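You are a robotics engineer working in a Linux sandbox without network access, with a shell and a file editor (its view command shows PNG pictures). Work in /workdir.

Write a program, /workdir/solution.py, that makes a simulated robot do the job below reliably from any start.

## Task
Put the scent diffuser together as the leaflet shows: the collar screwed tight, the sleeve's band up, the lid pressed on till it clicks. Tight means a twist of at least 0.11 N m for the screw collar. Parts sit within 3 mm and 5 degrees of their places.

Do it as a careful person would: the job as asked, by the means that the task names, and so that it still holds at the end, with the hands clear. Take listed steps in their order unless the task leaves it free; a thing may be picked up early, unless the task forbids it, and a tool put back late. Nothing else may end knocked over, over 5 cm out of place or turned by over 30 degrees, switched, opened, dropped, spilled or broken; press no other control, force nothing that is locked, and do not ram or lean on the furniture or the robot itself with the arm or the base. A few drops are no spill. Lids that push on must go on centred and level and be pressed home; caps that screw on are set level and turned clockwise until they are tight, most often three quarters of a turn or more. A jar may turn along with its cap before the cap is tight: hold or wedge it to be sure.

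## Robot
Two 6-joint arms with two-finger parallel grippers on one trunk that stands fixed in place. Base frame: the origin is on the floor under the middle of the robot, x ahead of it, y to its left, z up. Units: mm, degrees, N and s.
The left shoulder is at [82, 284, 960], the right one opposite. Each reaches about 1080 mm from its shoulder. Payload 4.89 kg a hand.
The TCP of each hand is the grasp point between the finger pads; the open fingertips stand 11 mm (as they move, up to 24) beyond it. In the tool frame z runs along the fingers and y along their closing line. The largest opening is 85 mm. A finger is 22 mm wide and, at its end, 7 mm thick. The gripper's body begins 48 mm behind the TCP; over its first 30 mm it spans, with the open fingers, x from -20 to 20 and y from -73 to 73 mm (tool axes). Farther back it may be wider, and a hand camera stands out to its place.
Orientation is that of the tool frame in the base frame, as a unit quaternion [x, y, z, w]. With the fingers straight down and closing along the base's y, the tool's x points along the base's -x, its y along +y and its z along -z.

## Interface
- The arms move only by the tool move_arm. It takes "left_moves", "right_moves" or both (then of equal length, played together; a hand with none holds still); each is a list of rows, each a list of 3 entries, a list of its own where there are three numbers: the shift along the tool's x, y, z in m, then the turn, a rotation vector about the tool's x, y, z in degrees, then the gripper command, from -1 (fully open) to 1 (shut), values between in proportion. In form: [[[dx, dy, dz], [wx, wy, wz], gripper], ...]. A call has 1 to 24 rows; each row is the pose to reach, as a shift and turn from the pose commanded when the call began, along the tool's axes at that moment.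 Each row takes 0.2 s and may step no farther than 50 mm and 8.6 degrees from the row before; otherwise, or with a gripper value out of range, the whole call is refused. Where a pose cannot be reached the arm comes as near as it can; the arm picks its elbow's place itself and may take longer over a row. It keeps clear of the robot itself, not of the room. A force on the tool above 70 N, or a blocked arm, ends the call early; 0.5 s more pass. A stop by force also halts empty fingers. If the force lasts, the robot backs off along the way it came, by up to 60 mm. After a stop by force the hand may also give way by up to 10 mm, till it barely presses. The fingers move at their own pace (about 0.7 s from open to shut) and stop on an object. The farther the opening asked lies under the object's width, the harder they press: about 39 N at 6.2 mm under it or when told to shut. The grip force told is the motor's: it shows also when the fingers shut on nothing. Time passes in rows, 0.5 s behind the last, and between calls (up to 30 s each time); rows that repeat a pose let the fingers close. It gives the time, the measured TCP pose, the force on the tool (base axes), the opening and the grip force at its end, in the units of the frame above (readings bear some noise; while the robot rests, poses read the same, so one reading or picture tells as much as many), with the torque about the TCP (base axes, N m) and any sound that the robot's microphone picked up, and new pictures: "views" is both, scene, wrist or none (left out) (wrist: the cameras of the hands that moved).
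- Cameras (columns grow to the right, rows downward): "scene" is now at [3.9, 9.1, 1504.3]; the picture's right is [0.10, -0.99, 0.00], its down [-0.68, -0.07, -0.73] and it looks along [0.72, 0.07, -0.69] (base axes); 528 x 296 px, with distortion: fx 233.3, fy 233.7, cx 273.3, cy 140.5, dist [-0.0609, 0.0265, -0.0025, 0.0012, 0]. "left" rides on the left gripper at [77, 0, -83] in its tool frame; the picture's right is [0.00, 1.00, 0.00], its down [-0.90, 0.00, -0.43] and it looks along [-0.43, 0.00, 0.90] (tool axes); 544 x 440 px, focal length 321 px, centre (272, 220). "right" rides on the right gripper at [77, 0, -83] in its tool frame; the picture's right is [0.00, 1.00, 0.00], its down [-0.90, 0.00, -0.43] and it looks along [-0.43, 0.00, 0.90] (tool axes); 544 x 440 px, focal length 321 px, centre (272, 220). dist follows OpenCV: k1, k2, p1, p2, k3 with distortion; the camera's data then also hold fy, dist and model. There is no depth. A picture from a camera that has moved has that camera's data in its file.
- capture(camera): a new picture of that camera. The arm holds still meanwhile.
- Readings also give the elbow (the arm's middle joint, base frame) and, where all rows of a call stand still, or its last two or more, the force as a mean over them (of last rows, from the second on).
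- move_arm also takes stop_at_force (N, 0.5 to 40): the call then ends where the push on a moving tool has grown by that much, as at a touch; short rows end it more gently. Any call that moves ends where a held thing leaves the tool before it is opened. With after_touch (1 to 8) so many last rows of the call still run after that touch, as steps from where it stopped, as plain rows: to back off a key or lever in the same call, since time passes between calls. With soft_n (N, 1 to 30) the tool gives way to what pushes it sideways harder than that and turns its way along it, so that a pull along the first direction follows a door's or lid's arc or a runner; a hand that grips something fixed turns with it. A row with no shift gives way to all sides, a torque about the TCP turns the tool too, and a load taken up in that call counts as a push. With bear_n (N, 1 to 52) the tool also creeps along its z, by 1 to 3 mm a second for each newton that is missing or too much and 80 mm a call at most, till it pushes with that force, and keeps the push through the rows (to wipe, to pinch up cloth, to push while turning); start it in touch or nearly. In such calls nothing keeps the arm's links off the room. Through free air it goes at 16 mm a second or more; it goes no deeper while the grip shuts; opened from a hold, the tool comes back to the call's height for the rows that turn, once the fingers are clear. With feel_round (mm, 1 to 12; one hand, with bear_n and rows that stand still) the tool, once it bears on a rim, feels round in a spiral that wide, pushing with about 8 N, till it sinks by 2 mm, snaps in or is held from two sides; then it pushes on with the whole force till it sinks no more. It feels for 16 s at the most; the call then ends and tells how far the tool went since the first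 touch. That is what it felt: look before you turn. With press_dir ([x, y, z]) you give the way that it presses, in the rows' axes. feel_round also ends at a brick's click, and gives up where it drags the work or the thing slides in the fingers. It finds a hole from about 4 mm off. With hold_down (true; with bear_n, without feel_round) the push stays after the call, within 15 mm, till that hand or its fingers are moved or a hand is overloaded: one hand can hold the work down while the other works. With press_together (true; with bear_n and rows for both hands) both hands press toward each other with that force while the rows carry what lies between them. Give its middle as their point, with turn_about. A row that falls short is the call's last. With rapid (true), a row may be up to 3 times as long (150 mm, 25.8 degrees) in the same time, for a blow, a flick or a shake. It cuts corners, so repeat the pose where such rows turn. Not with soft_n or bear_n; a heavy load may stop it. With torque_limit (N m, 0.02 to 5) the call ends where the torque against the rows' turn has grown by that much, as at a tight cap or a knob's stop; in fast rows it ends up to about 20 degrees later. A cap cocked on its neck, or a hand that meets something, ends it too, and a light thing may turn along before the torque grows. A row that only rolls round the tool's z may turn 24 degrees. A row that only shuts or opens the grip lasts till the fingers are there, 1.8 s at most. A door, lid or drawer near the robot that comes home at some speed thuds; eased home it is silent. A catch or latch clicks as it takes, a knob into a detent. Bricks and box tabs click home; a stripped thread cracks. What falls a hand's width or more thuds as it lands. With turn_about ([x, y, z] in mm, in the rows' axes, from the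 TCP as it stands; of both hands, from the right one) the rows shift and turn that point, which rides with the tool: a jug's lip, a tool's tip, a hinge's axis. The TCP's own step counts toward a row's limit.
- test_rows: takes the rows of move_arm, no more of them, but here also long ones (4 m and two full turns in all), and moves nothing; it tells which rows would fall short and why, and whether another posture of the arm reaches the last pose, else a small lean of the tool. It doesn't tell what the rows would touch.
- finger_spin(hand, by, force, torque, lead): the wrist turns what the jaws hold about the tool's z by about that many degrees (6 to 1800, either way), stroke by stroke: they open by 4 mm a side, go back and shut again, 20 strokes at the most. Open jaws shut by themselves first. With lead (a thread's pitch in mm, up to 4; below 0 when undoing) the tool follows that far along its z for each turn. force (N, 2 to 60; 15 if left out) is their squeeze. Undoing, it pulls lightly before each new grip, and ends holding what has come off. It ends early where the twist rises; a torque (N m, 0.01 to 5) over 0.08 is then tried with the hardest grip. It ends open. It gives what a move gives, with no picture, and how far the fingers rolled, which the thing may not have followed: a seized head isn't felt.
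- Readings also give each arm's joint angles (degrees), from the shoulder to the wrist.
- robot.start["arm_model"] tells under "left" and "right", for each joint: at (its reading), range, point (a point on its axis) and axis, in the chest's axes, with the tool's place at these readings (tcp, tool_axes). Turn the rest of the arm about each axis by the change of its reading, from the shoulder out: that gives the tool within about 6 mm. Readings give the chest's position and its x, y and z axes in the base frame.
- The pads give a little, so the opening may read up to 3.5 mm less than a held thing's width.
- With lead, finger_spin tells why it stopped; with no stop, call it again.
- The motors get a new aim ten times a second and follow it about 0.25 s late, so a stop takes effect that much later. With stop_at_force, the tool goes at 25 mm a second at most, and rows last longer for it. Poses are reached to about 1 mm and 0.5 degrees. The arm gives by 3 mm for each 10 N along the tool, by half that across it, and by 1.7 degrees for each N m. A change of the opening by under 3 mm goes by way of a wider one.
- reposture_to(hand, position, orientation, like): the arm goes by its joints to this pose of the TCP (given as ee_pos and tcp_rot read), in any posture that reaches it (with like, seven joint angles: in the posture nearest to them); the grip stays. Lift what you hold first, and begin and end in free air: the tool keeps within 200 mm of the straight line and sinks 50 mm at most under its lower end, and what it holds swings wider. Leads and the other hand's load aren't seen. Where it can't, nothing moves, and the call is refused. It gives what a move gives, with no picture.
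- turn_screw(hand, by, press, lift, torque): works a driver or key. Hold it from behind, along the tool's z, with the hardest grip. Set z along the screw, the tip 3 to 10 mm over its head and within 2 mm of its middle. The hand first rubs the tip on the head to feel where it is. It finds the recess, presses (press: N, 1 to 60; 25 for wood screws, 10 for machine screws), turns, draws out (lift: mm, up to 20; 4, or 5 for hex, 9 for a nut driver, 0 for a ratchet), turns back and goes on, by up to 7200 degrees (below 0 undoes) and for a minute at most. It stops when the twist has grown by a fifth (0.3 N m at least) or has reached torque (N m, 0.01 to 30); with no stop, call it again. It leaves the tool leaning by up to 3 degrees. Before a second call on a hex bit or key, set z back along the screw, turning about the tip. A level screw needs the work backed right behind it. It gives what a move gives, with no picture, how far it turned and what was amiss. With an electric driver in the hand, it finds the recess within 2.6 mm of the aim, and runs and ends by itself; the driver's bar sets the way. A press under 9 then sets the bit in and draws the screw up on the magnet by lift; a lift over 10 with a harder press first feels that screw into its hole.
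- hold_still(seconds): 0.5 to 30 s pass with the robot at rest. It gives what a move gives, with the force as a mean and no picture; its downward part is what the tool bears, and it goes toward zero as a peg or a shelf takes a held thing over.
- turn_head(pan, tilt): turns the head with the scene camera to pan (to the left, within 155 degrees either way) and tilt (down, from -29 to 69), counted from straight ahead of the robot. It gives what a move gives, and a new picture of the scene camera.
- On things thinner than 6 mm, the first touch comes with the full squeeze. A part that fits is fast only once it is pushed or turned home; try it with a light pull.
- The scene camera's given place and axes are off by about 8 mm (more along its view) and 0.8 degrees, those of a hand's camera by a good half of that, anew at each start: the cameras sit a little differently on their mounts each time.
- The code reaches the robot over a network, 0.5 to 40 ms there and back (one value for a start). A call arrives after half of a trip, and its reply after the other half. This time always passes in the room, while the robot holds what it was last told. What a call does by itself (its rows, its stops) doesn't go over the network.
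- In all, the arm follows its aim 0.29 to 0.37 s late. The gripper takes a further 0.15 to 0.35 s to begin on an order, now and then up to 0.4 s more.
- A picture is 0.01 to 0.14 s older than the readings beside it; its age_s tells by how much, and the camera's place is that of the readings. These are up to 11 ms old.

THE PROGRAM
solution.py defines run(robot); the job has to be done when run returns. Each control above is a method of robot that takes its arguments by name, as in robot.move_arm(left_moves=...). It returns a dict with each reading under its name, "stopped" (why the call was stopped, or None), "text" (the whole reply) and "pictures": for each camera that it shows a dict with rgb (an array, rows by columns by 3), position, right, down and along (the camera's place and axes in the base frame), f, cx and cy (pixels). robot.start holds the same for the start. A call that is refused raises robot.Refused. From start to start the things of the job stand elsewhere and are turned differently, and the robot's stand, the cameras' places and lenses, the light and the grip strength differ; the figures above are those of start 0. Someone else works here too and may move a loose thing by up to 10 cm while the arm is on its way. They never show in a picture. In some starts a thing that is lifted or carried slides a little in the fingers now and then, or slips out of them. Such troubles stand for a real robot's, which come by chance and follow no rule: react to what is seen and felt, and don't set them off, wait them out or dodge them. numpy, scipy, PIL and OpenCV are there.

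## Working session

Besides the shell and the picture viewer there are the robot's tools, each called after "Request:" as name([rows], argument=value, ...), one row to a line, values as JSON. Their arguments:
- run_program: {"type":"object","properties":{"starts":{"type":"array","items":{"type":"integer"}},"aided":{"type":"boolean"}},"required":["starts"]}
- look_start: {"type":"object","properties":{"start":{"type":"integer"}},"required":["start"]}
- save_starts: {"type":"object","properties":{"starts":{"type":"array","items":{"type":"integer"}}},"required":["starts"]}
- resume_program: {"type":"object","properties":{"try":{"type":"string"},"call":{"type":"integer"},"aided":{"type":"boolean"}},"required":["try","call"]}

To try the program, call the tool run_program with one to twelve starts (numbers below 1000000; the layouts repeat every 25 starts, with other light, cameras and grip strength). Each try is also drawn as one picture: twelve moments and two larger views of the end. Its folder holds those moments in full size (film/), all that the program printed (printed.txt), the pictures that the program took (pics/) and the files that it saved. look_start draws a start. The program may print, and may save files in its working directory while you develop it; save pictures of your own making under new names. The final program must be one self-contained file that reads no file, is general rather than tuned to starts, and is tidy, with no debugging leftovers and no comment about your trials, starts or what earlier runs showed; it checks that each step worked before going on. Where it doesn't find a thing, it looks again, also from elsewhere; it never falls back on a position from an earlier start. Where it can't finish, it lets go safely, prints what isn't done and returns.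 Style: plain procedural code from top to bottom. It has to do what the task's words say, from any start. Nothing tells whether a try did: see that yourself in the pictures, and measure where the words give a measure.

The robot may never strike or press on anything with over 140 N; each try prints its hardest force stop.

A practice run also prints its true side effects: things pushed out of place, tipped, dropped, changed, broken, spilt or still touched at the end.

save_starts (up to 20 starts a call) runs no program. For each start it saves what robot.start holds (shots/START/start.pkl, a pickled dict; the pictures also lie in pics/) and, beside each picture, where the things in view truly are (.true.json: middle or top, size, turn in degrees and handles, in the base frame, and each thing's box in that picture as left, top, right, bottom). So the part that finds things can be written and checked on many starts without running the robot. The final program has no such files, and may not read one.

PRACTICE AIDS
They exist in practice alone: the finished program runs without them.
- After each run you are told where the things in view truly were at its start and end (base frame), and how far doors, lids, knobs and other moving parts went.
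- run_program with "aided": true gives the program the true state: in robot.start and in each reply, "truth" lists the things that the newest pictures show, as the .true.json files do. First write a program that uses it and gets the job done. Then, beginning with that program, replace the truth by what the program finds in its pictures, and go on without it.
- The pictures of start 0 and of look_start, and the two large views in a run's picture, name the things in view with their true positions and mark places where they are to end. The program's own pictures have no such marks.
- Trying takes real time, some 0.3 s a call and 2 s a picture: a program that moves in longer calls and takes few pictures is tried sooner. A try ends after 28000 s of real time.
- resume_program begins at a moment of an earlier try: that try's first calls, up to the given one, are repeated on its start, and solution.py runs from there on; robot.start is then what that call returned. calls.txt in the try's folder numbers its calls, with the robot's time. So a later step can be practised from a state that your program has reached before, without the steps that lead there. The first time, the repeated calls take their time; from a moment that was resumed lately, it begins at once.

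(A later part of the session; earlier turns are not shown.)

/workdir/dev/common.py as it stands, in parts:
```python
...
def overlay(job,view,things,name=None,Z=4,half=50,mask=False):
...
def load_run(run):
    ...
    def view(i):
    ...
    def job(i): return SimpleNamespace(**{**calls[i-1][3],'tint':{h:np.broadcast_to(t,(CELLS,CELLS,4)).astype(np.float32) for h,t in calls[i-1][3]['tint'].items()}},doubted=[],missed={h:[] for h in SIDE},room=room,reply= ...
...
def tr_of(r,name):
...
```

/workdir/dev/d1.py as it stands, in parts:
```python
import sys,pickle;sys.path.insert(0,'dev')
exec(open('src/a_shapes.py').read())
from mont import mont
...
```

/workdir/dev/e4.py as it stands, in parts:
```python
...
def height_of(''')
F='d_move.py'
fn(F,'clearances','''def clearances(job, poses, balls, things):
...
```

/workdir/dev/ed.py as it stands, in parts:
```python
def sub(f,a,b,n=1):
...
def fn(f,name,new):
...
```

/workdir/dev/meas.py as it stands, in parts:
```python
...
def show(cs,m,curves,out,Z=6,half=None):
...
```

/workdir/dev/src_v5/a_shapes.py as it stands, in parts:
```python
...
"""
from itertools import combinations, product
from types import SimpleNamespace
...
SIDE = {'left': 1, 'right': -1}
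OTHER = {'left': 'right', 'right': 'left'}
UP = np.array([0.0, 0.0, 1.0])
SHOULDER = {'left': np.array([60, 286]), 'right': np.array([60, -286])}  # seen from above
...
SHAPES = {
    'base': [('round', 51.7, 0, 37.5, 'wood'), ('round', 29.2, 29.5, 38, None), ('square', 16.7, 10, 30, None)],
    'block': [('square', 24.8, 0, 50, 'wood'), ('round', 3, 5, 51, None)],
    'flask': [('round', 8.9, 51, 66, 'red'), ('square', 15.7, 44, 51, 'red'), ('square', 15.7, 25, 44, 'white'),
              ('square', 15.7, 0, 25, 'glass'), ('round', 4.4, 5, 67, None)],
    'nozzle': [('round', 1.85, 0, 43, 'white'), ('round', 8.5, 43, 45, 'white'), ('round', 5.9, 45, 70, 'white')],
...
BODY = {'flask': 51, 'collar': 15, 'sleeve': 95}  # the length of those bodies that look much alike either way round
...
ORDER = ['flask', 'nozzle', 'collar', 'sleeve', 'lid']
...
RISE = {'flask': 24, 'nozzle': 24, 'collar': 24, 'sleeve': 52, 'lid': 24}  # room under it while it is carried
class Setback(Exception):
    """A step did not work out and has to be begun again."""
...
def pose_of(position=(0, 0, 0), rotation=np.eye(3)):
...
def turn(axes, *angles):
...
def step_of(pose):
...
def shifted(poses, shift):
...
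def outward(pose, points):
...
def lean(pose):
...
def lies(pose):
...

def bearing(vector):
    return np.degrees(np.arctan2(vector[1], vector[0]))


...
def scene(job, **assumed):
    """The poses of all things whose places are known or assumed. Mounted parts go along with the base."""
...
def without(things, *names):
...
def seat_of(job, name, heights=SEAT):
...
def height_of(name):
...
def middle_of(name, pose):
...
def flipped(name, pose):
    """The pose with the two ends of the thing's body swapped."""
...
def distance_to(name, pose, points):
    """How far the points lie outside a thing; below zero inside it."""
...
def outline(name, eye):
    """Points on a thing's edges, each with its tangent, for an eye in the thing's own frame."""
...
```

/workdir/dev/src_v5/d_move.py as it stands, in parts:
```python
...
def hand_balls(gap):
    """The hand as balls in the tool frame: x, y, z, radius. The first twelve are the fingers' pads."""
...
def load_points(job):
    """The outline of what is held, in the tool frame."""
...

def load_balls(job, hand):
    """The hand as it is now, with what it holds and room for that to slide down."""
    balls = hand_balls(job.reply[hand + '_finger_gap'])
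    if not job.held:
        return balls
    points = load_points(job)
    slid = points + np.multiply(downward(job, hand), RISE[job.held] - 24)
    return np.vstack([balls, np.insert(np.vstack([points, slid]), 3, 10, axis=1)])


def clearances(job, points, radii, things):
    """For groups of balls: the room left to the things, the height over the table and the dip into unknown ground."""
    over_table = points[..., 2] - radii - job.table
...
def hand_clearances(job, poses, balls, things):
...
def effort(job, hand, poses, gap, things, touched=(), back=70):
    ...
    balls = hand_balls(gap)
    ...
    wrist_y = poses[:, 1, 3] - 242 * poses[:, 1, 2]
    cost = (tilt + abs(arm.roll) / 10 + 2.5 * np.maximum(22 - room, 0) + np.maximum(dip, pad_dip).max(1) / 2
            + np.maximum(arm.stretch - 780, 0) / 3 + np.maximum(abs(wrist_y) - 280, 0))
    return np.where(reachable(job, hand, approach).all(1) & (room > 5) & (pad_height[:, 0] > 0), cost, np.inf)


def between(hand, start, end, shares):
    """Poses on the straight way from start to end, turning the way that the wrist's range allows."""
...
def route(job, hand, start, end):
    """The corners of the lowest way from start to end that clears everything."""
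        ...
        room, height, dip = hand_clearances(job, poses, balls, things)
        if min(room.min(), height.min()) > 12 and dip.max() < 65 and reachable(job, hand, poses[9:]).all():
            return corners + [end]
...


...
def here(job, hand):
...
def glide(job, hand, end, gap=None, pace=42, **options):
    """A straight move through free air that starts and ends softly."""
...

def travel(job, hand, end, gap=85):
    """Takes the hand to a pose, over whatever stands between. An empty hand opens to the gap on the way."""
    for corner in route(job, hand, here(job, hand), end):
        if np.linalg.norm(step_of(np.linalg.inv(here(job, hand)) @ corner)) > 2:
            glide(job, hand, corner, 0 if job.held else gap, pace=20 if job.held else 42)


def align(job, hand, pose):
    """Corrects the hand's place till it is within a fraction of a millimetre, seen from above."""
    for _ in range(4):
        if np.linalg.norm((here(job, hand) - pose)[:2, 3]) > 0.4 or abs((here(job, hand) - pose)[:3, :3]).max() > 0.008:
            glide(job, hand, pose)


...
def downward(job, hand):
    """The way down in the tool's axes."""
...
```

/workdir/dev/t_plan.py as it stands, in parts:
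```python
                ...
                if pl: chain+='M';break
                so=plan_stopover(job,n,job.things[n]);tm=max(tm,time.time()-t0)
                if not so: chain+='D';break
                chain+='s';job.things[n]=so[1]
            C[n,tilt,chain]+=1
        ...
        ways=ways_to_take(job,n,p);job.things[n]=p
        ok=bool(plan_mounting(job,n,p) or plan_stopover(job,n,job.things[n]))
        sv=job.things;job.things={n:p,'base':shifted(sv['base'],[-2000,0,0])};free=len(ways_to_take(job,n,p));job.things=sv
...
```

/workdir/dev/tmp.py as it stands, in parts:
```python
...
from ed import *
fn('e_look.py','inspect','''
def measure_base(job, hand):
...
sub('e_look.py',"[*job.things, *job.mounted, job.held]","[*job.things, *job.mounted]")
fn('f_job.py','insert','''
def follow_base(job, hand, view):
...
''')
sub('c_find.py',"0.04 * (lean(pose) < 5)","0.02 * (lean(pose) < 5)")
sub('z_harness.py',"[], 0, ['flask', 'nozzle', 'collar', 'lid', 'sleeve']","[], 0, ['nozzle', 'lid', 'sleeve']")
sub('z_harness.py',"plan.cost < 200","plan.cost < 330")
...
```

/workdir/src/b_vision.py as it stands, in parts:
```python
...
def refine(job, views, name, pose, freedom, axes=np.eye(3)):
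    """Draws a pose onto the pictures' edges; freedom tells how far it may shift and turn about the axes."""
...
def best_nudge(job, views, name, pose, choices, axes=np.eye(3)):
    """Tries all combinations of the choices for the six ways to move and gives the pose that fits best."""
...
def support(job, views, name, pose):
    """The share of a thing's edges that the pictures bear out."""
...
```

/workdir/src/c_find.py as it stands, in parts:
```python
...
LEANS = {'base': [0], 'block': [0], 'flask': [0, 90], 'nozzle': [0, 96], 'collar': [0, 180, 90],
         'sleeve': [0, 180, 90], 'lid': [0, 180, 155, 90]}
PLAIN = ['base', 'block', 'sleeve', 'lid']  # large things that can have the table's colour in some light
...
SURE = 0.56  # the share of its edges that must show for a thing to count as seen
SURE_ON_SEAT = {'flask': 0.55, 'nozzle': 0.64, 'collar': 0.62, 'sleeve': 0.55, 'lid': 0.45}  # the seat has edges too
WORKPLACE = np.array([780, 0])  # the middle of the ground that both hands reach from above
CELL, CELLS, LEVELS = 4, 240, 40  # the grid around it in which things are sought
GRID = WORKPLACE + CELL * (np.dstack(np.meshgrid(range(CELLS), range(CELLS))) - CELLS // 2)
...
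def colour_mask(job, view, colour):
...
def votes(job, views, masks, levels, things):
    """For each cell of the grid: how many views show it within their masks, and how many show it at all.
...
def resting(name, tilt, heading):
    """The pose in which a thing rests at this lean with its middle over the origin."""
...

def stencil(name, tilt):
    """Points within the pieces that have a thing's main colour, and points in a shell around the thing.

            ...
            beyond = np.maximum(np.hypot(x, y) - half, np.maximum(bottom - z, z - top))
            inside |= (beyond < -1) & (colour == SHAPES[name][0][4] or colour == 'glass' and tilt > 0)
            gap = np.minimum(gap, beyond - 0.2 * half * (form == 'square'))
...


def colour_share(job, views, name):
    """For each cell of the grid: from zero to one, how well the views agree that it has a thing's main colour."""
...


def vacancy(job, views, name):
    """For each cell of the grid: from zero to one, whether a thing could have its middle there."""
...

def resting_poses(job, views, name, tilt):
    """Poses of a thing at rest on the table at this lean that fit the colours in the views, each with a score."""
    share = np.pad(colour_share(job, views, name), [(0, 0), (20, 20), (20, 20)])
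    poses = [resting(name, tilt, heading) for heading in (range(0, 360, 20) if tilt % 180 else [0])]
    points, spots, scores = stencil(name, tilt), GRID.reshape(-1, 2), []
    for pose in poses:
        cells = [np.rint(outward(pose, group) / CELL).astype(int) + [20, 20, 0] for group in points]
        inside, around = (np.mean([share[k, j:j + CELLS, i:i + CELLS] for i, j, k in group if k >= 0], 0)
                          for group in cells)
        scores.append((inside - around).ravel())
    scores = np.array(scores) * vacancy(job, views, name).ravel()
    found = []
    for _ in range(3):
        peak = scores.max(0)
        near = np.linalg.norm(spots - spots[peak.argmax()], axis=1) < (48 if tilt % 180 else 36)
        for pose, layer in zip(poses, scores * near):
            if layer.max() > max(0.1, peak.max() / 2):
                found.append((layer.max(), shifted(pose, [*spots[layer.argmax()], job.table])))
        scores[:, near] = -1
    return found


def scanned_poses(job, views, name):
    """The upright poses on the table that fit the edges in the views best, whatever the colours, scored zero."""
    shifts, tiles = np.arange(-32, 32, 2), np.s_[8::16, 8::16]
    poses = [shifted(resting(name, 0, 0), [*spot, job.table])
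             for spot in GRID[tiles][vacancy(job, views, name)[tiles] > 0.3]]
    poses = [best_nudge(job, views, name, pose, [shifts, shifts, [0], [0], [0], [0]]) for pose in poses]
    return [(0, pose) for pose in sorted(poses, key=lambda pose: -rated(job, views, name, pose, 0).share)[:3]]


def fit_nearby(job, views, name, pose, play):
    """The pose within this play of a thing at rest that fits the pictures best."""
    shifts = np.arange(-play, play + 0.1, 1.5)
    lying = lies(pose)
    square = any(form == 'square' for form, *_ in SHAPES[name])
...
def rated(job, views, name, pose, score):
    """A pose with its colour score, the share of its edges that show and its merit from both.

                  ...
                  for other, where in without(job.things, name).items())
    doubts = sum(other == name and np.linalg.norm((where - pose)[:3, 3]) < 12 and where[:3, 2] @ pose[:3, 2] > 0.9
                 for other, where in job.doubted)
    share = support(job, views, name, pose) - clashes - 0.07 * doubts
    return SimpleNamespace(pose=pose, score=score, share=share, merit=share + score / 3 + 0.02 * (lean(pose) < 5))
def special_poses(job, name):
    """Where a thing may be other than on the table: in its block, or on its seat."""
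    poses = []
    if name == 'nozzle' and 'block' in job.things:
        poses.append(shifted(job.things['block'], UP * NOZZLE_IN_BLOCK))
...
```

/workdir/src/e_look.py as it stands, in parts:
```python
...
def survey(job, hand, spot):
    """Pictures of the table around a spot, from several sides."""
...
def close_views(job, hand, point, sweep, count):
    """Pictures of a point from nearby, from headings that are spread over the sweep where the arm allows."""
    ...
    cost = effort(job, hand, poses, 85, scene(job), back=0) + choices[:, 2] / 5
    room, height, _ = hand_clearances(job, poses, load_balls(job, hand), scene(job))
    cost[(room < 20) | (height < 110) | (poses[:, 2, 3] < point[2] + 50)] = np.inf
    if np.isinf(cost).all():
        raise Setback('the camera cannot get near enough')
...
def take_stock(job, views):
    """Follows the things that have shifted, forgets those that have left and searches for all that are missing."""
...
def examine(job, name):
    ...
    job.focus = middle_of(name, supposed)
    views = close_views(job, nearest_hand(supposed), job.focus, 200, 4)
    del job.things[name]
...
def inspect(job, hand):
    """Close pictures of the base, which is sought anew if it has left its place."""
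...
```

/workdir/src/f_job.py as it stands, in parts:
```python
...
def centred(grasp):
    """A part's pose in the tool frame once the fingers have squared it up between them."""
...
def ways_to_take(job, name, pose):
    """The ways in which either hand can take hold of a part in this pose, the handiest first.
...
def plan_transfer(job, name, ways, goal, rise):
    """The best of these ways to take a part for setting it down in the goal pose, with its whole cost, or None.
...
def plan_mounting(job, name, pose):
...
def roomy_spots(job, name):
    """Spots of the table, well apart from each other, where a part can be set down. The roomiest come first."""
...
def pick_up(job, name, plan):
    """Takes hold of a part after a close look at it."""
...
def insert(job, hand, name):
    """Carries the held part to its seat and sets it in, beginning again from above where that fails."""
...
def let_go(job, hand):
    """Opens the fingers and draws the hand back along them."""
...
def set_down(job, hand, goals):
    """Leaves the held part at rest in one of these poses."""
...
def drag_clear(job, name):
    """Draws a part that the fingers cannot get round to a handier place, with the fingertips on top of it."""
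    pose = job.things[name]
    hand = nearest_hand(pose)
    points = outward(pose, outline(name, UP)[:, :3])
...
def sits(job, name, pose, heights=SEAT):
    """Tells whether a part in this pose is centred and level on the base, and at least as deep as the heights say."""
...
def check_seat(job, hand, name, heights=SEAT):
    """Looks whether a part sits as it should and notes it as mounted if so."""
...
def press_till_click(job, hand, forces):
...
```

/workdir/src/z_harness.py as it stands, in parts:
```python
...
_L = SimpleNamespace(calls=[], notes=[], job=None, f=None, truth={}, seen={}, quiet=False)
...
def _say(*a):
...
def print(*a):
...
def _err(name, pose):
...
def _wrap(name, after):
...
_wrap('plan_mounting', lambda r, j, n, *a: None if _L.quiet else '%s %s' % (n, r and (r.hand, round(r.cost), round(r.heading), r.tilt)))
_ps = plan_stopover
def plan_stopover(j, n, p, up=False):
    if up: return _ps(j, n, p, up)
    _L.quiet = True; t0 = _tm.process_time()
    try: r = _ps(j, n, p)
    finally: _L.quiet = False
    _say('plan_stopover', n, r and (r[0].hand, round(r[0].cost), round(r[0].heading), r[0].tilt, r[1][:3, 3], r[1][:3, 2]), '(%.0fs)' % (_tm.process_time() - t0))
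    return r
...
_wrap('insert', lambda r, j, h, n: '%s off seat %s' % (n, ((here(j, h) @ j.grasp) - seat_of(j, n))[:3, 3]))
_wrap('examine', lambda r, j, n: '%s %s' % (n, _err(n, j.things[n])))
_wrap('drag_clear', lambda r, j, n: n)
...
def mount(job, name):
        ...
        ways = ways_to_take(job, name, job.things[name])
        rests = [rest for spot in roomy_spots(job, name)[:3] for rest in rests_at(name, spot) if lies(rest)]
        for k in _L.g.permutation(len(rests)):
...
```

View /workdir/dev/o.png

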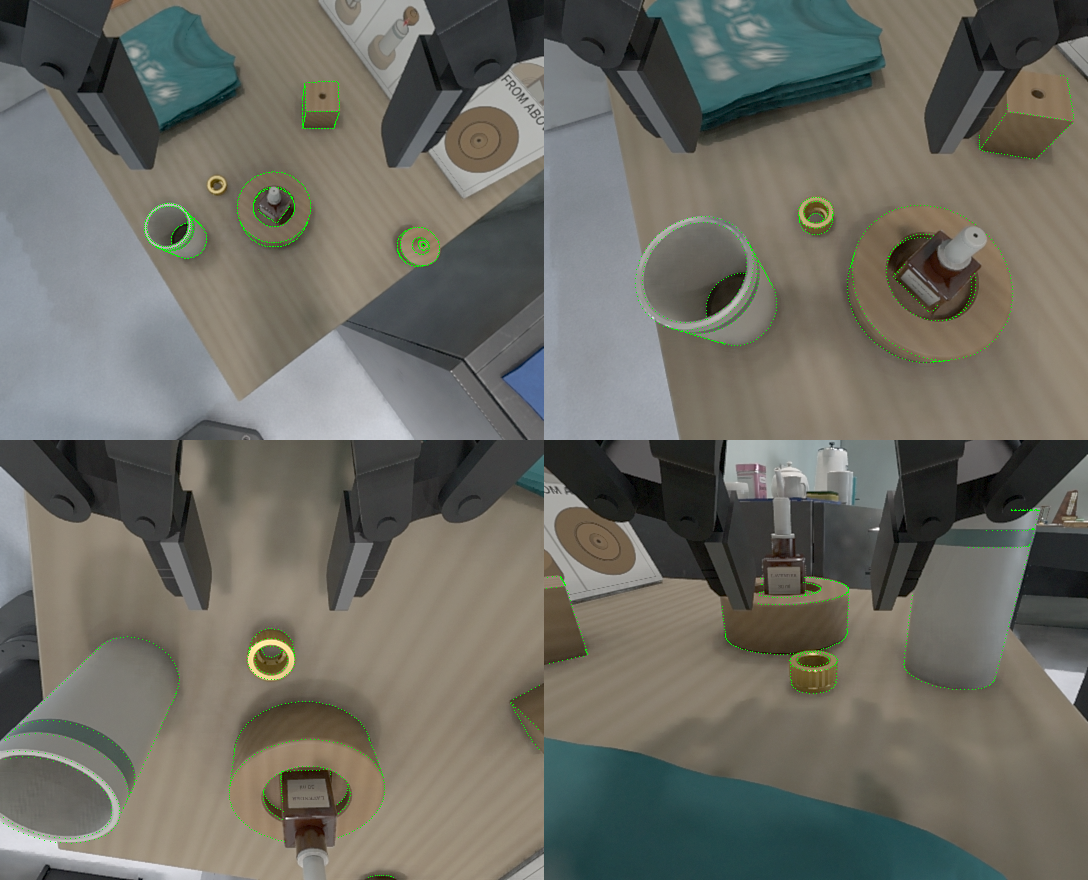

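```bash
cd /workdir && python3 dev/t_plan.py normal > /tmp/plan_before.txt; cp -r src dev/src_v6; python3 - <<'E'
import sys;sys.path.insert(0,'/workdir/dev')
from ed import *
# ---- moving
fn('d_move.py','load_balls','''
def load_balls(job, hand):
    """The hand as it is now, with what it holds and room for that to slide down or, if it is held lying, to swing."""
    balls = hand_balls(job.reply[hand + '_finger_gap'])
    if not job.held:
        return balls
    points = load_points(job)
    spare = [points + np.multiply(downward(job, hand), RISE[job.held] - 24)]
    if lies(here(job, hand) @ job.grasp):
        spare += [points @ turn('y', angle) for angle in (-40, 40)]
    return np.vstack([balls, np.insert(np.vstack([points, *spare]), 3, 10, axis=1)])
''')
sub('d_move.py',"""    cost = (tilt + abs(arm.roll) / 10 + 2.5 * np.maximum(22 - room, 0) + np.maximum(dip, pad_dip).max(1) / 2
""","""    cost = (tilt + abs(arm.roll) / 10 + 2.5 * np.maximum(22 - room, 0)
            + np.maximum(dip, pad_dip).max(1) / 2 + 5 * np.maximum(dip.max(1) - 50, 0)
""")
sub('d_move.py',"dip.max() < 65 and","dip.max() < 50 and")
fn('d_move.py','travel','''
def travel(job, hand, end, gap=85):
    """Takes the hand to a pose, over whatever stands between. An empty hand opens to the gap on the way.

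    Where it goes low over ground that is not bare table, it goes slowly and stops at a touch."""
    for corner in route(job, hand, here(job, hand), end):
        start = here(job, hand)
        if np.linalg.norm(step_of(np.linalg.inv(start) @ corner)) > 2:
            poses, _ = between(hand, start, corner, np.linspace(0, 1, 30))
            dip = hand_clearances(job, poses, load_balls(job, hand), {})[2]
            care = {'stop_at_force': 6} if (dip[1:] > np.maximum(dip[:-1] - 0.5, 5)).any() else {}
            glide(job, hand, corner, 0 if job.held else gap, pace=20 if job.held else 42, **care)
''')
sub('e_look.py',"""    room, height, _ = hand_clearances(job, poses, load_balls(job, hand), scene(job))
    cost[(room < 20) | (height < 110) | (poses[:, 2, 3] < point[2] + 50)] = np.inf
""","""    room, height, dip = hand_clearances(job, poses, load_balls(job, hand), scene(job))
    cost[(room < 20) | (height < 110) | (dip > 4) | (poses[:, 2, 3] < point[2] + 50)] = np.inf
""")
fn('d_move.py','nearest_hand','''
def nearest_hand(point):
    return min(SIDE, key=lambda hand: np.linalg.norm(point[:2] - SHOULDER[hand]))
''')
sub('f_job.py',"hand = nearest_hand(pose)","hand = nearest_hand(pose[:3, 3])")
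# ---- finding
fn('c_find.py','colour_share','''
def colour_share(job, views, name, *props):
    """For each cell of the grid: from zero to one, how well the views agree that it has a thing's main colour.

    The known things are left out of the pictures, but for the props, on which the thing may rest."""
    masks = [colour_mask(job, view, SHAPES[name][0][4]) for view in views]
    shown, seen = votes(job, views, masks, LEVELS, without(scene(job), name, *props))
    return (shown / (seen + 0.3)) ** 3


def colour_scores(share, name, poses, spots):
    """How well the colours fit a thing in each of these poses over each of these spots of the grid."""
    strides = np.array([1, CELLS, CELLS ** 2])
    starts = (spots - GRID[0, 0]) // CELL @ strides[:2]
    groups, scores = stencil(name, lies(poses[0])), []
    for pose in poses:
        cells = [np.rint(outward(pose, group) / CELL).astype(int) for group in groups]
        inside, around = (share.take((group[group[:, 2] >= 0] @ strides)[:, None] + starts, mode='clip').mean(0)
                          for group in cells)
        scores.append(inside - around)
    return np.array(scores)
''')
sub('c_find.py',"def stencil(name, tilt):","@cache\ndef stencil(name, lying):")
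sub('c_find.py',"colour == 'glass' and tilt > 0","colour == 'glass' and lying")
sub('a_shapes.py',"from itertools","from functools import cache\nfrom itertools")
fn('c_find.py','resting_poses','''
def resting_poses(job, views, name, tilt):
    """Poses of a thing at rest on the table at this lean that fit the colours in the views, each with a score."""
    poses = [resting(name, tilt, heading) for heading in (range(0, 360, 20) if tilt % 180 else [0])]
    vacant = vacancy(job, views, name)
    spots, found = GRID[vacant > 0.1], []
    scores = colour_scores(colour_share(job, views, name, 'block'), name, poses, spots) * vacant[vacant > 0.1]
    for _ in range(min(3, len(spots))):
        peak = scores.max(0)
        near = np.linalg.norm(spots - spots[peak.argmax()], axis=1) < (48 if tilt % 180 else 36)
        for pose, layer in zip(poses, scores * near):
            if layer.max() > max(0.1, peak.max() / 2):
                found.append((layer.max(), shifted(pose, [*spots[layer.argmax()], job.table])))
        scores[:, near] = -1
    return found


def propped_poses(job, views, name, point):
    """Poses at any lean near a point that fit the views, for a part that rests on or against something."""
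    share = colour_share(job, views, name, 'block', 'base')
    spots, near, found = GRID[np.linalg.norm(GRID - point[:2], axis=2) < 75], np.arange(-4, 4.1, 2), []
    for tilt in range(0, 181, 20):
        for heading in np.linspace(0, 360, int(1 + 17 * np.sin(np.radians(tilt))), endpoint=False):
            poses = [shifted(resting(name, tilt, heading), UP * lift) for lift in range(0, 45, CELL)]
            scores = colour_scores(share, name, poses, spots)
            level, spot = np.unravel_index(scores.argmax(), scores.shape)
            found.append((scores.max(), shifted(poses[level], [*spots[spot], job.table])))
    least = max(0.1, 0.6 * max(score for score, _ in found))
    found = [(score, best_nudge(job, views, name, pose, [near, near, near, [0], [0], [0]]))
             for score, pose in found if score > least]
    found.sort(key=lambda pair: -rated(job, views, name, pair[1], pair[0]).merit)
    choices = 3 * [near[1:-1]] + 2 * [(-8, 0, 8)] + [range(-45, 45, 10) if name == 'flask' else [0]]
    found = [(score, best_nudge(job, views, name, pose, choices, pose[:3, :3])) for score, pose in found[:6]]
    return [(score, refine(job, views, name, pose, [3, 3, 3, 8, 8, 8])) for score, pose in found]
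''')
fn('c_find.py','search','''
def search(job, views, name, near=None):
    """Where a thing is according to these views, or None. Unlikely poses are tried only while it is in doubt.

    For close views of a point, given as near, it may also be propped up there."""
    fits = []

    def consider(candidates):
        fits.extend(rated(job, views, name, fit_nearby(job, views, name, pose, 9), score) for score, pose in candidates)

    def in_doubt():
        return all(fit.share < SURE + 0.1 for fit in fits)

    consider(resting_poses(job, views, name, 0) + special_poses(job, name))
    if name in PLAIN and in_doubt():
        consider(scanned_poses(job, views, name))
    for tilt in LEANS[name][1:]:
        if tilt == 180 or in_doubt():
            consider(resting_poses(job, views, name, tilt))
    if near is not None and in_doubt():
        fits += [rated(job, views, name, pose, score) for score, pose in propped_poses(job, views, name, near)]
    for fit in sorted(fits, key=lambda fit: -fit.merit)[:3 * (name in BODY)]:
        fits.append(rated(job, views, name, fit_nearby(job, views, name, flipped(name, fit.pose), 3), fit.score))
    needed = SURE - (0.14 if name == 'block' else 0.04)  # the block's edges are faint against the table
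    fits = [fit for fit in fits if fit.share > (needed if fit.score and near is None else SURE + 0.04)]
    return max(fits, key=lambda fit: fit.merit).pose if fits else None
''')
sub('c_find.py','''    """Where a thing may be other than on the table: in its block, or on its seat."""
    poses = []
''','''    """Where a thing may be whatever the colours say: where it is supposed to be, in its block, or on its seat."""
    poses = [job.things[name]] if name in job.things else []
''')
fn('e_look.py','examine','')
fn('e_look.py','seek','''
def examine(job, name, point):
    """Searches for a fallen part around a point from nearby and from all round. Tells whether it is there."""
    pose = search(job, close_views(job, nearest_hand(point), point, 200, 4), name, point)
    if pose is not None:
        job.things[name] = pose
    return pose is not None


def seek(job, name):
    """Finds a thing and the base, looking again from further places as long as one of them does not show.

    A part that is missing, or was mistaken for something else before, may have fallen onto the base."""
    first, second = job.active, OTHER[job.active]
    left, right = (WORKPLACE + [80, 210 * side] for side in (1, -1))
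    for hand, spot in [(first, job.focus), (second, job.focus), (second, WORKPLACE), (second, left), (second, right),
                       (first, right), (first, left), (first, WORKPLACE - [170, 0])]:
        take_stock(job, survey(job, hand, spot))
        if 'base' not in job.things:
            continue
        if name != 'base' and hand == first and spot is job.focus and (name not in job.things or job.doubted):
            examine(job, name, outward(job.things['base'], UP * height_of('base')))
        if name in job.things:
            return
    job.vain_searches += 1
    raise Setback(f'the {name if "base" in job.things else "base"} was not found')
''')
# ---- planning
fn('f_job.py','rests_at','''
def rests_at(name, spot, tilts=(0, 90)):
    """The poses in which a part can be left at a spot of the table."""
    return [shifted(resting(name, tilt, heading), spot) for tilt in (LEANS[name][1:] if name == 'nozzle' else tilts)
            for heading in range(0, 360 if tilt % 180 else 90 if name == 'flask' else 30, 30)]
''')
fn('f_job.py','plan_stopover','''
def plan_stopover(job, name, pose, spots, further=True):
    """For a part that no grasp takes to its seat: the best way to a place of rest from which it gets there, or None.

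    With further, it may get there by way of a second rest at the same spot."""
    ways, options = ways_to_take(job, name, pose), []
    for spot in spots:
        for rest in rests_at(name, spot, {0, 90, 180 * (lean(pose) > 150)}):
            first = not alike(pose, rest) and plan_transfer(job, name, ways, rest, RISE[name])
            onward = first and (plan_mounting(job, name, rest)
                                or further and plan_stopover(job, name, rest, [spot], False))
            if onward:
                options.append(SimpleNamespace(cost=first.cost + onward.cost + 60, plan=first, rest=rest))
        if any(option.cost < 430 for option in options):
            break
    return min(options, key=lambda option: option.cost, default=None)


def plan_setting_aside(job, name):
    """For a part that is hemmed in: the loose part next to it, how to take that and where to leave it, or None."""
    points = outward(job.things[name], outline(name, UP)[:, :3])
    for other in ('sleeve', 'lid', 'collar'):
        pose = without(job.things, name).get(other)
        if pose is not None and distance_to(other, pose, points).min() < 15 + height_of(other) / 2:
            ways = ways_to_take(job, other, pose)
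            for rest in (rests_at(other, spot)[0] for spot in roomy_spots(job, other)):
                plan = plan_transfer(job, other, ways, rest, RISE[other])
                if plan and np.linalg.norm(points - rest[:3, 3], axis=1).min() > 100:
                    return other, plan, rest
    return None
''')
sub('a_shapes.py',"def bearing(vector):",'''def alike(pose, other):
    return np.linalg.norm((pose - other)[:3, 3]) < 12 and pose[:3, 2] @ other[:3, 2] > 0.9


def bearing(vector):''')
sub('c_find.py',"""    doubts = sum(other == name and np.linalg.norm((where - pose)[:3, 3]) < 12 and where[:3, 2] @ pose[:3, 2] > 0.9
                 for other, where in job.doubted)
""","""    doubts = sum(other == name and alike(pose, where) for other, where in job.doubted)
""")
fn('f_job.py','mount','''
def make_ready(job, name):
    """Finds a part and, if no grasp takes it from there to its seat, shifts it or its neighbour. Gives the grasp.

    It gives None for a part that has fallen into its seat."""
    for _ in range(6):
        if name not in job.things or 'base' not in job.things:
            seek(job, name)
        pose = job.things[name]
        if lean(pose) > 8 and not examine(job, name, middle_of(name, pose)):
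            job.doubted.append((name, pose))
            raise Setback(f'the {name} is not where it was')
        pose = job.things[name]
        if sits(job, name, pose):
            return None
        plan = plan_mounting(job, name, pose)
        if plan:
            return plan
        stopover = plan_stopover(job, name, pose, roomy_spots(job, name))
        move = (name, stopover.plan, stopover.rest) if stopover else plan_setting_aside(job, name)
        if move:
            moved, plan, rest = move
            pick_up(job, moved, plan)
            set_down(job, plan.hand, [rest])
        else:
            drag_clear(job, name)
    raise Setback(f'no hand can bring the {name} to its place')


def mount(job, name):
    """Takes a part from wherever it is and sets it on its seat."""
    plan = make_ready(job, name)
    if plan:
        if job.measured_by != plan.hand:
            inspect(job, plan.hand)
        pick_up(job, name, plan)
        insert(job, plan.hand, name)
        if name == 'lid':
            press_till_click(job, plan.hand, (12, 17, 22))
        let_go(job, plan.hand)
    check_seat(job, job.active, name)
''')
sub('z_harness.py',"""def plan_stopover(j, n, p, up=False):
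    if up: return _ps(j, n, p, up)
    _L.quiet = True; t0 = _tm.process_time()
    try: r = _ps(j, n, p)
    finally: _L.quiet = False
    _say('plan_stopover', n, r and (r[0].hand, round(r[0].cost), round(r[0].heading), r[0].tilt, r[1][:3, 3], r[1][:3, 2]),""","""def plan_stopover(j, n, p, s, further=True):
    if not further: return _ps(j, n, p, s, further)
    _L.quiet = True; t0 = _tm.process_time()
    try: r = _ps(j, n, p, s)
    finally: _L.quiet = False
    _say('plan_stopover', n, r and (r.plan.hand, round(r.plan.cost), round(r.cost), round(r.plan.heading), r.plan.tilt, r.rest[:3, 3], r.rest[:3, 2]),""")
sub('z_harness.py',"_wrap('examine', lambda r, j, n: '%s %s' % (n, _err(n, j.things[n])))","_wrap('examine', lambda r, j, n, p: '%s %s' % (n, r))\n_wrap('plan_setting_aside', lambda r, j, n: '%s' % (r and (r[0], r[2][:3, 3]),))")
E
sed -i 's/so=plan_stopover(job,n,job.things\[n\]);/so=plan_stopover(job,n,job.things[n],roomy_spots(job,n));/; s/job.things\[n\]=so\[1\]/job.things[n]=so.rest/; s/or plan_stopover(job,n,job.things\[n\]))/or plan_stopover(job,n,job.things[n],roomy_spots(job,n)))/; s/if not so: chain+=.D.;break/if not so: chain+="A" if plan_setting_aside(job,n) else "D";break/' dev/t_plan.py
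python3 dev/t_plan.py normal > /tmp/plan_after.txt; diff /tmp/plan_before.txt /tmp/plan_after.txt; wc -l /tmp/plan_after.txt; (timeout 500 python3 dev/t_plan.py lying 1 > /tmp/ly.txt 2>&1 &) ; python3 dev/t_noz.py | cut -c1-150 | head -5
```

```text
6,7c6,7
< 5 fl:r  57 t0 | no:r  58 t10 | co:r  88 t10 | r t0 s180 | sl:r  37 t0 | li:r  14 t0
< 6 fl:l  64 t0 | no:l  82 t25 | co:l  32 t0 | l t0 s180 | sl:l  68 t20 | li:l  14 t0
---
> 5 fl:r  57 t0 | no:r  58 t10 | co:r  98 t25 | r t0 s180 | sl:r  37 t0 | li:r  14 t0
> 6 fl:l 114 t0 | no:l  82 t25 | co:l  32 t0 | l t0 s180 | sl:l  68 t20 | li:l  14 t0
25 /tmp/plan_after.txt
156 right 5 true support 0.59 vac 1.00 [(0.65, 6, 1, -3), (0.64, 6, -7, -23), (0.64, -34, -7, -163), (0.63, 6, 9, 16), (0.61, -34, 1, 176)] 40 [-0.  1
175 right 5 true support 0.62 vac 1.00 [(0.65, 6, 1, -3), (0.64, 6, -7, -23), (0.63, -34, -7, -163), (0.62, 6, 9, 16), (0.61, -42, -7, -163)] 38 [-1. 
193 right 5 true support 0.63 vac 1.00 [(0.62, -38, -7, -163), (0.62, 6, 1, -3), (0.61, 2, 5, 16), (0.6, 6, -7, -23), (0.58, -34, 1, 176)] 42 [0. 0. 1
214 right 4 true support 0.62 vac 1.00 [(0.62, -30, -7, -163), (0.62, 10, -7, -23), (0.6, -34, 1, 176), (0.59, 10, 1, -3), (0.59, 2, 5, 16)] 42 [0. 1.
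238 left 5 true support 0.61 vac 1.00 [(0.52, 10, 5, 16), (0.5, -26, -7, -163), (0.49, 6, -3, -3), (0.48, -34, -3, 176), (0.48, -38, -3, 176)] 36 [ 0.
```

```bash
cd /workdir && python3 - <<'E'
import sys;sys.path.insert(0,'/workdir/dev')
from ed import *
sub('c_find.py',"""    needed = SURE - (0.14 if name == 'block' else 0.04)  # the block's edges are faint against the table
    fits = [fit for fit in fits if fit.share > (needed if fit.score and near is None else SURE + 0.04)]
""","""    fits = [fit for fit in fits if fit.share > share_needed(job, name, fit, near is not None)]
""")
sub('c_find.py',"def search(",'''def share_needed(job, name, fit, close):
    """How much of a thing's edges must show. From afar less will do if its colour fits, most of all for the block."""
    needed = SURE + 0.03 if close or not fit.score else SURE - (0.14 if name == 'block' else 0.04)
    seated = name in ORDER and 'base' in job.things and alike(fit.pose, seat_of(job, name))
    return max(needed, SURE_ON_SEAT[name]) if seated else needed


def search(''')
E
cat > dev/t_prop.py <<'E'
exec(open('dev/common.py').read())
for run,name,e,n in [('035_start106','nozzle',267,2),('035_start106','nozzle',339,4),('035_start111','collar',229,4),('035_start111','collar',167,5),('035_start104','nozzle',287,2),('035_start108','nozzle',387,2),('035_start109','lid',301,2)]:
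    R=load_run(run);idx=[k for k in sorted(R.views) if k<=e][-n:]
    V=[R.view(k) for k in idx];job=R.job(e);job.things.pop(name,None)
    t=[x for x in (tr_of(R.calls[k-1][2],name) for k in range(e-30,e)) if x]
    t0=time.time();p=search(job,V,name,outward(job.things['base'],UP*37))
    print(run,name,idx,t and (t[-1]['centre'],t[-1]['tilt']),p is not None and (middle_of(name,p),lean(p),support(job,V,name,p)),'%.0fs'%(time.time()-t0),flush=True)
    if p is not None:
        job.things[name]=p;pl=plan_mounting(job,name,p);so=pl or plan_stopover(job,name,p,roomy_spots(job,name))
        print('   ways',len(ways_to_take(job,name,p)),'mount',pl and (pl.hand,pl.cost,pl.tilt),'stop',so and so.cost)
E
python3 dev/t_prop.py; cat /tmp/ly.txt
```

```text
035_start106 nozzle [265, 267] ([890.0, 89.0, 790.0], 116) False 4s
035_start106 nozzle [333, 335, 337, 339] ([890.0, 89.0, 790.0], 116) False 6s
035_start111 collar [223, 225, 227, 229] ([723.0, -19.0, 785.0], 0) (array([723.16, -18.8 , 785.85]), np.float64(1.640807749929061), np.float64(0.8966939109967504)) 7s
   ways 310 mount ('right', np.float64(53.28812996701717), 0) stop 53.28812996701717
035_start111 collar [157, 159, 161, 163, 165] ([723.0, -19.0, 785.0], 0) (array([723.29, -19.53, 786.  ]), np.float64(1.641393960029684), np.float64(0.8857816900930218)) 6s
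   ways 308 mount ('right', np.float64(52.6848977950144), 0) stop 52.6848977950144
035_start104 nozzle [285, 287] ([848.0, -124.0, 750.0], 96) (array([ 848.98, -124.14,  749.26]), np.float64(96.24450715719672), np.float64(0.7577785282995069)) 3s
   ways 0 mount None stop None
035_start108 nozzle [385, 387] ([90.0, -704.0, 10.0], 96) False 4s
035_start109 lid [299, 301] ([825.0, -150.0, 14.0], 0) False 10s
0 nozzle 96 D [943. 137. 749.] room 11
1 nozzle 96 D [896.  63. 749.] room 4
```

```bash
cd /workdir && python3 - <<'E'
exec(open('dev/common.py').read())
R=load_run('035_start106')
ims=[]
for i in (265,267,335,337):
    j=R.job(i);ims.append(overlay(j,R.view(i),j.things,'base',Z=2,half=120))
Image.fromarray(np.vstack([np.hstack(ims[:2]),np.hstack(ims[2:])])).save('dev/o.png')
V=[R.view(k) for k in (265,267)];job=R.job(267);job.things.pop('nozzle',None)
for s,p in propped_poses(job,V,'nozzle',outward(job.things['base'],UP*37)): r=rated(job,V,'nozzle',p,s);print('%.2f %.2f'%(s,r.share),middle_of('nozzle',p),lean(p))
E
```

```text
0.44 0.57 [889.07  90.51 791.66] 131.2556967692345
0.47 0.41 [878.07  99.87 801.12] 141.4313087526474
0.35 -0.56 [879.43 112.05 779.6 ] 111.59883449986765
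0.37 0.39 [880.91 112.97 769.68] 51.613035690302354
0.40 0.58 [892.93  88.21 786.19] 109.41635695638445
0.32 0.36 [871.26 103.91 785.78] 101.15704175572871
```

View /workdir/dev/o.png

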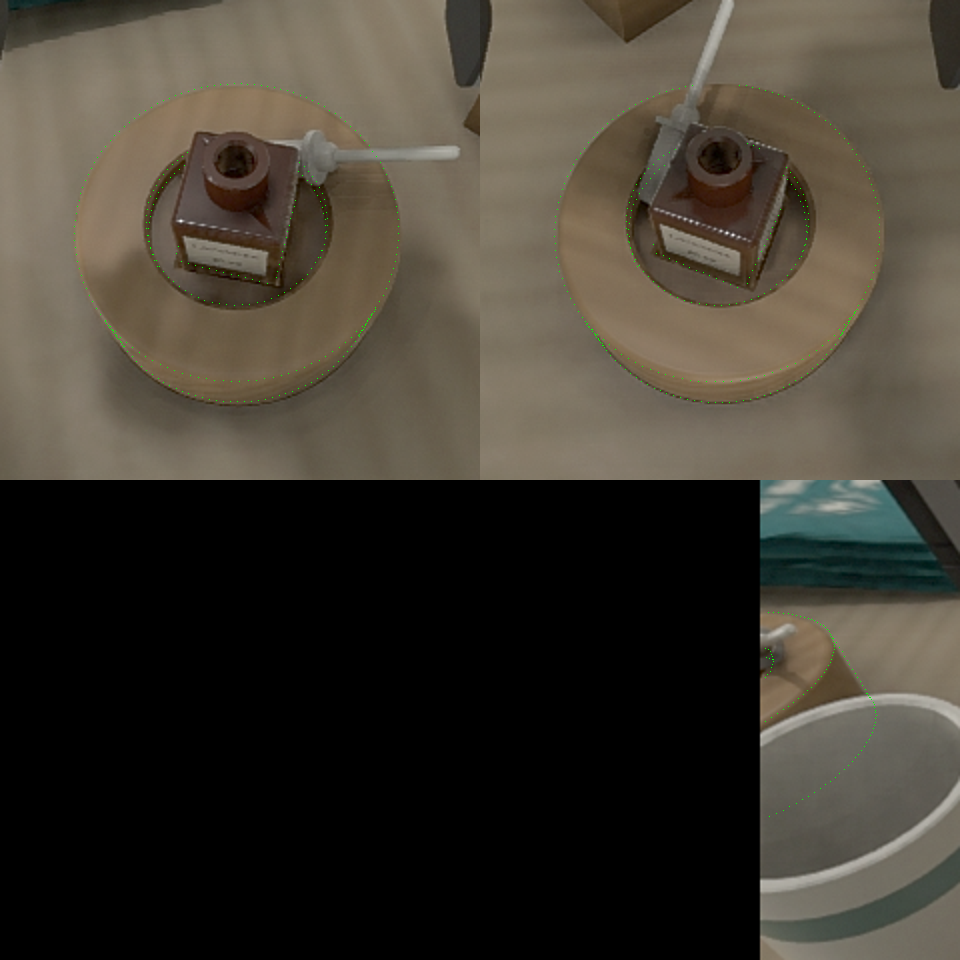

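```bash
cd /workdir && cat /tmp/ly.txt; cat dev/t_slide.py
```

```text
0 nozzle 96 D [943. 137. 749.] room 11
1 nozzle 96 D [896.  63. 749.] room 4
exec(open('dev/common.py').read())
import copy
n=0;fa=0
for run in sorted(glob.glob('runs/'+sys.argv[1]+'*')):
    R=load_run(run[5:])
    for i in sorted(R.views):
        job=R.job(i)
        if not job.held: continue
        t=tr_of(R.calls[i-1][2],job.held)
        if not t: continue
        v=R.view(i);v.load=load_points(job);name=job.held
        e0=middle_of(name,v.tool@job.grasp)-t['centre'];s=follow_slide(job,v);e1=middle_of(name,v.tool@job.grasp)-t['centre'];n+=1
        if s or np.linalg.norm(e1)>3.5: print(run[5:],i,name,s,e0.round(1),e1.round(1),t['tilt'],'%.2f'%support(job,[v],name,v.tool@job.grasp))
print(n)
```

```bash
cd /workdir && python3 - <<'E'
import sys;sys.path.insert(0,'/workdir/dev')
from ed import *
fn('f_job.py','follow_slide','''
def follow_slide(job, view):
    """Measures how the part now sits in the fingers. Tells whether it has slid or swung between them."""
    name, axes, old = job.held, view.tool[:3, :3], view.tool @ job.grasp
    wide, near, across = np.arange(-18, 18.1, 1), np.arange(-2, 2.1, 0.5), [-0.8, 0, 0.8]

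    def merit(pose):
        return support(job, [view], name, pose) - 0.04 * (pose[:3, 2] @ old[:3, 2] < 0.9999)

    kept = best_nudge(job, [view], name, old, [near[2:-2], near, near[2:-2], [0], [0], [0]], axes)
    tried = [best_nudge(job, [view], name, shifted(old, -UP * drop), [wide, across, wide, [0], [0], [0]], axes)
             for drop in range(4, RISE[name] - 5, 17)]
    if name in ('flask', 'nozzle'):
        tried += [view.tool @ pose_of(UP * 10, turn('y', angle)) @ shifted(job.grasp, -UP * 10)
                  for angle in range(-42, 43, 4)]
    new = max((best_nudge(job, [view], name, pose, [near, across, near, [0], [0], [0]], axes) for pose in tried), key=merit)
    swing = 2 * (new[:3, 2] @ old[:3, 2] < 0.9999)
    grasp = centred(np.linalg.inv(view.tool) @ refine(job, [view], name, new, [3, 0.5, 3, 0, swing, 0], axes))
    slid = merit(new) > merit(kept) + 0.07 and np.linalg.norm(step_of(np.linalg.inv(grasp) @ job.grasp)) > 1.2
    if slid:
        job.grasp = grasp
        view.load = load_points(job)
    return slid
''')
E
cat > dev/t_slide.py <<'E'
exec(open('dev/common.py').read())
n=0;S={}
for run in sorted(sum([glob.glob('runs/'+p+'*') for p in sys.argv[1].split(',')],[])):
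    R=load_run(run[5:]);shown=0
    for i in sorted(R.views):
        job=R.job(i)
        if job.held not in ('flask','nozzle') or R.calls[i-1][2].get('stopped'): continue
        t=tr_of(R.calls[i-1][2],job.held)
        if not t: continue
        v=R.view(i);v.load=load_points(job);name=job.held
        e0=middle_of(name,v.tool@job.grasp)-t['centre'];l0=lean(v.tool@job.grasp);s0=support(job,[v],name,v.tool@job.grasp);s=follow_slide(job,v);e1=middle_of(name,v.tool@job.grasp)-t['centre'];n+=1
        if (s or np.linalg.norm(e1)>3.5 or abs(l0-t['tilt'])>3) and shown<5: shown+=1;print(run[5:],i,name,s,e0.round(1),e1.round(1),'lean %.0f %.0f true'%(l0,lean(v.tool@job.grasp)),t['tilt'],'%.2f %.2f'%(s0,support(job,[v],name,v.tool@job.grasp)),flush=True)
print(n)
E
python3 dev/t_slide.py 035,034,029; cat /tmp/ly.txt
```

```text
029_start89 76 flask True [-0.3 -0.1  3.5] [-0.5 -0.1  0.3] lean 0 0 true 0 0.63 0.84
029_start89 94 flask True [-0.4  0.3  4.4] [-0.5  0.3  0.3] lean 0 0 true 0 0.61 0.84
034_start102 119 flask True [23.3 18.7 21.3] [8.7 5.8 1.2] lean 0 0 true 50 0.22 0.52
034_start102 122 flask True [29.3 -1.6 21.5] [ 9.3 -1.6 -1.3] lean 0 0 true 50 0.24 0.56
034_start96 96 flask True [0.  0.2 6. ] [ 0.5  0.1 -0.3] lean 0 0 true 0 0.50 0.84
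034_start97 70 flask True [ 0.9  5.8 26.9] [-0.7  2.4  1.7] lean 0 0 true 3 0.40 0.62
034_start97 73 flask True [ 3.4  3.7 25.8] [-0.2  1.7 -0.9] lean 0 0 true 2 0.41 0.64
034_start99 97 flask True [-0.1 -0.1  4.5] [ 0.4 -0.3 -0.3] lean 0 0 true 0 0.62 0.79
035_start102 148 flask True [ 0.  -0.8 20.4] [ 0.1 -2.8 -0.4] lean 91 91 true 71 0.15 0.53
035_start102 177 flask True [ 0.3  1.2 19.2] [ 0.2  1.8 -2.2] lean 90 90 true 89 0.29 0.80
035_start102 312 flask True [-0.4  0.6  1.2] [ 0.7 -1.3 -1.8] lean 0 7 true 3 0.56 0.82
035_start106 57 flask True [  9.8 -21.5  23.2] [ 3.1 -2.6  3.3] lean 0 0 true 46 0.24 0.38
035_start106 60 flask True [ 22.4 -10.5  22.1] [10.5 -3.5 -1.7] lean 0 0 true 48 0.25 0.42
035_start107 65 flask True [18.1  0.3 24.9] [  6.1 -11.2  12. ] lean 0 0 true 27 0.18 0.36
035_start107 69 flask True [ 5.   4.  23.5] [-0.3  1.2 -1.6] lean 0 0 true 3 0.37 0.59
035_start108 87 flask False [-0.  -0.5  3.9] [-0.  -0.5  3.9] lean 0 0 true 0 0.68 0.68
035_start108 90 flask False [-0.   0.1  4. ] [-0.   0.1  4. ] lean 0 0 true 0 0.65 0.65
035_start108 99 flask False [-0.1 -0.   4.2] [-0.1 -0.   4.2] lean 1 1 true 1 0.68 0.68
035_start108 103 flask False [-0.1 -0.3  4. ] [-0.1 -0.3  4. ] lean 0 0 true 0 0.64 0.64
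035_start108 220 nozzle False [ 0.8  1.9 -0.2] [ 0.8  1.9 -0.2] lean 0 0 true 4 0.49 0.49
035_start110 99 flask True [-1.2  1.1  2.8] [ 2.2 -2.1 -2.8] lean 0 0 true 5 0.55 0.72
035_start110 102 flask False [ 1.7 -1.8 -2.7] [ 1.7 -1.8 -2.7] lean 0 0 true 5 0.74 0.74
035_start110 105 flask False [ 1.9 -2.  -2.8] [ 1.9 -2.  -2.8] lean 0 0 true 5 0.70 0.70
157
0 nozzle 96 D [943. 137. 749.] room 11
1 nozzle 96 D [896.  63. 749.] room 4
```

```bash
cd /workdir && pgrep -af t_plan; python3 - <<'E'
exec(open('dev/common.py').read())
ims=[]
for run,i in [('035_start110',99),('035_start108',220),('035_start102',148),('035_start108',87)]:
    R=load_run(run);job=R.job(i);v=R.view(i);v.load=load_points(job);name=job.held;axes=v.tool[:3,:3]
    near, across = np.arange(-2, 2.1, 0.5), [-0.8, 0, 0.8]
    print(run,job.grasp[:3,3],job.grasp[:3,2],'down',-v.tool[2,:3])
    for ax in 'yzx':
        print(' ',ax,[(a,round(float(support(job,[v],name,best_nudge(job,[v],name,v.tool@pose_of(UP*10,turn(ax,a))@shifted(job.grasp,-UP*10),[near*2,across,near*2,[0],[0],[0]],axes))),2)) for a in (range(-24,25,4) if i==148 else range(-8,9,2))])
    ims.append(overlay(job,v,{name:v.tool@job.grasp},name,Z=2,half=125))
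Image.fromarray(np.vstack([np.hstack(ims[:2]),np.hstack(ims[2:])])).save('dev/o.png')
E
```

```text
7398 timeout 500 python3 dev/t_plan.py lying 1
035_start110 [19.63 -0.   54.37] [-0.44 -0.   -0.9 ] down [ 0.44 -0.    0.9 ]
  y [(-8, 0.78), (-6, 0.8), (-4, 0.79), (-2, 0.77), (0, 0.72), (2, 0.67), (4, 0.64), (6, 0.6), (8, 0.57)]
  z [(-8, 0.54), (-6, 0.57), (-4, 0.62), (-2, 0.68), (0, 0.72), (2, 0.67), (4, 0.61), (6, 0.55), (8, 0.56)]
  x [(-8, 0.54), (-6, 0.58), (-4, 0.62), (-2, 0.68), (0, 0.72), (2, 0.68), (4, 0.63), (6, 0.58), (8, 0.56)]
035_start108 [-54.79   0.    43.35] [ 0.95 -0.   -0.32] down [-0.95  0.    0.32]
  y [(-8, 0.45), (-6, 0.45), (-4, 0.48), (-2, 0.51), (0, 0.59), (2, 0.6), (4, 0.59), (6, 0.58), (8, 0.57)]
  z [(-8, 0.49), (-6, 0.6), (-4, 0.62), (-2, 0.57), (0, 0.59), (2, 0.47), (4, 0.47), (6, 0.48), (8, 0.39)]
  x [(-8, 0.52), (-6, 0.56), (-4, 0.59), (-2, 0.58), (0, 0.59), (2, 0.54), (4, 0.52), (6, 0.48), (8, 0.48)]
035_start102 [41.81 -0.   15.07] [-1.   -0.    0.01] down [-0. -0.  1.]
  y [(-24, 0.18), (-20, 0.21), (-16, 0.18), (-12, 0.15), (-8, 0.19), (-4, 0.28), (0, 0.31), (4, 0.27), (8, 0.26), (12, 0.31), (16, 0.36), (20, 0.29), (24, 0.31)]
  z [(-24, 0.18), (-20, 0.19), (-16, 0.24), (-12, 0.26), (-8, 0.21), (-4, 0.26), (0, 0.31), (4, 0.27), (8, 0.23), (12, 0.27), (16, 0.27), (20, 0.23), (24, 0.21)]
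  x [(-24, 0.16), (-20, 0.2), (-16, 0.22), (-12, 0.21), (-8, 0.2), (-4, 0.25), (0, 0.31), (4, 0.31), (8, 0.35), (12, 0.31), (16, 0.26), (20, 0.2), (24, 0.18)]
035_start108 [-0.05 -0.   55.11] [ 0. -0. -1.] down [ 0.   -0.01  1.  ]
  y [(-8, 0.7), (-6, 0.74), (-4, 0.76), (-2, 0.79), (0, 0.81), (2, 0.77), (4, 0.72), (6, 0.67), (8, 0.62)]
  z [(-8, 0.68), (-6, 0.71), (-4, 0.75), (-2, 0.79), (0, 0.81), (2, 0.8), (4, 0.75), (6, 0.71), (8, 0.65)]
  x [(-8, 0.63), (-6, 0.66), (-4, 0.66), (-2, 0.74), (0, 0.81), (2, 0.74), (4, 0.69), (6, 0.62), (8, 0.57)]
```

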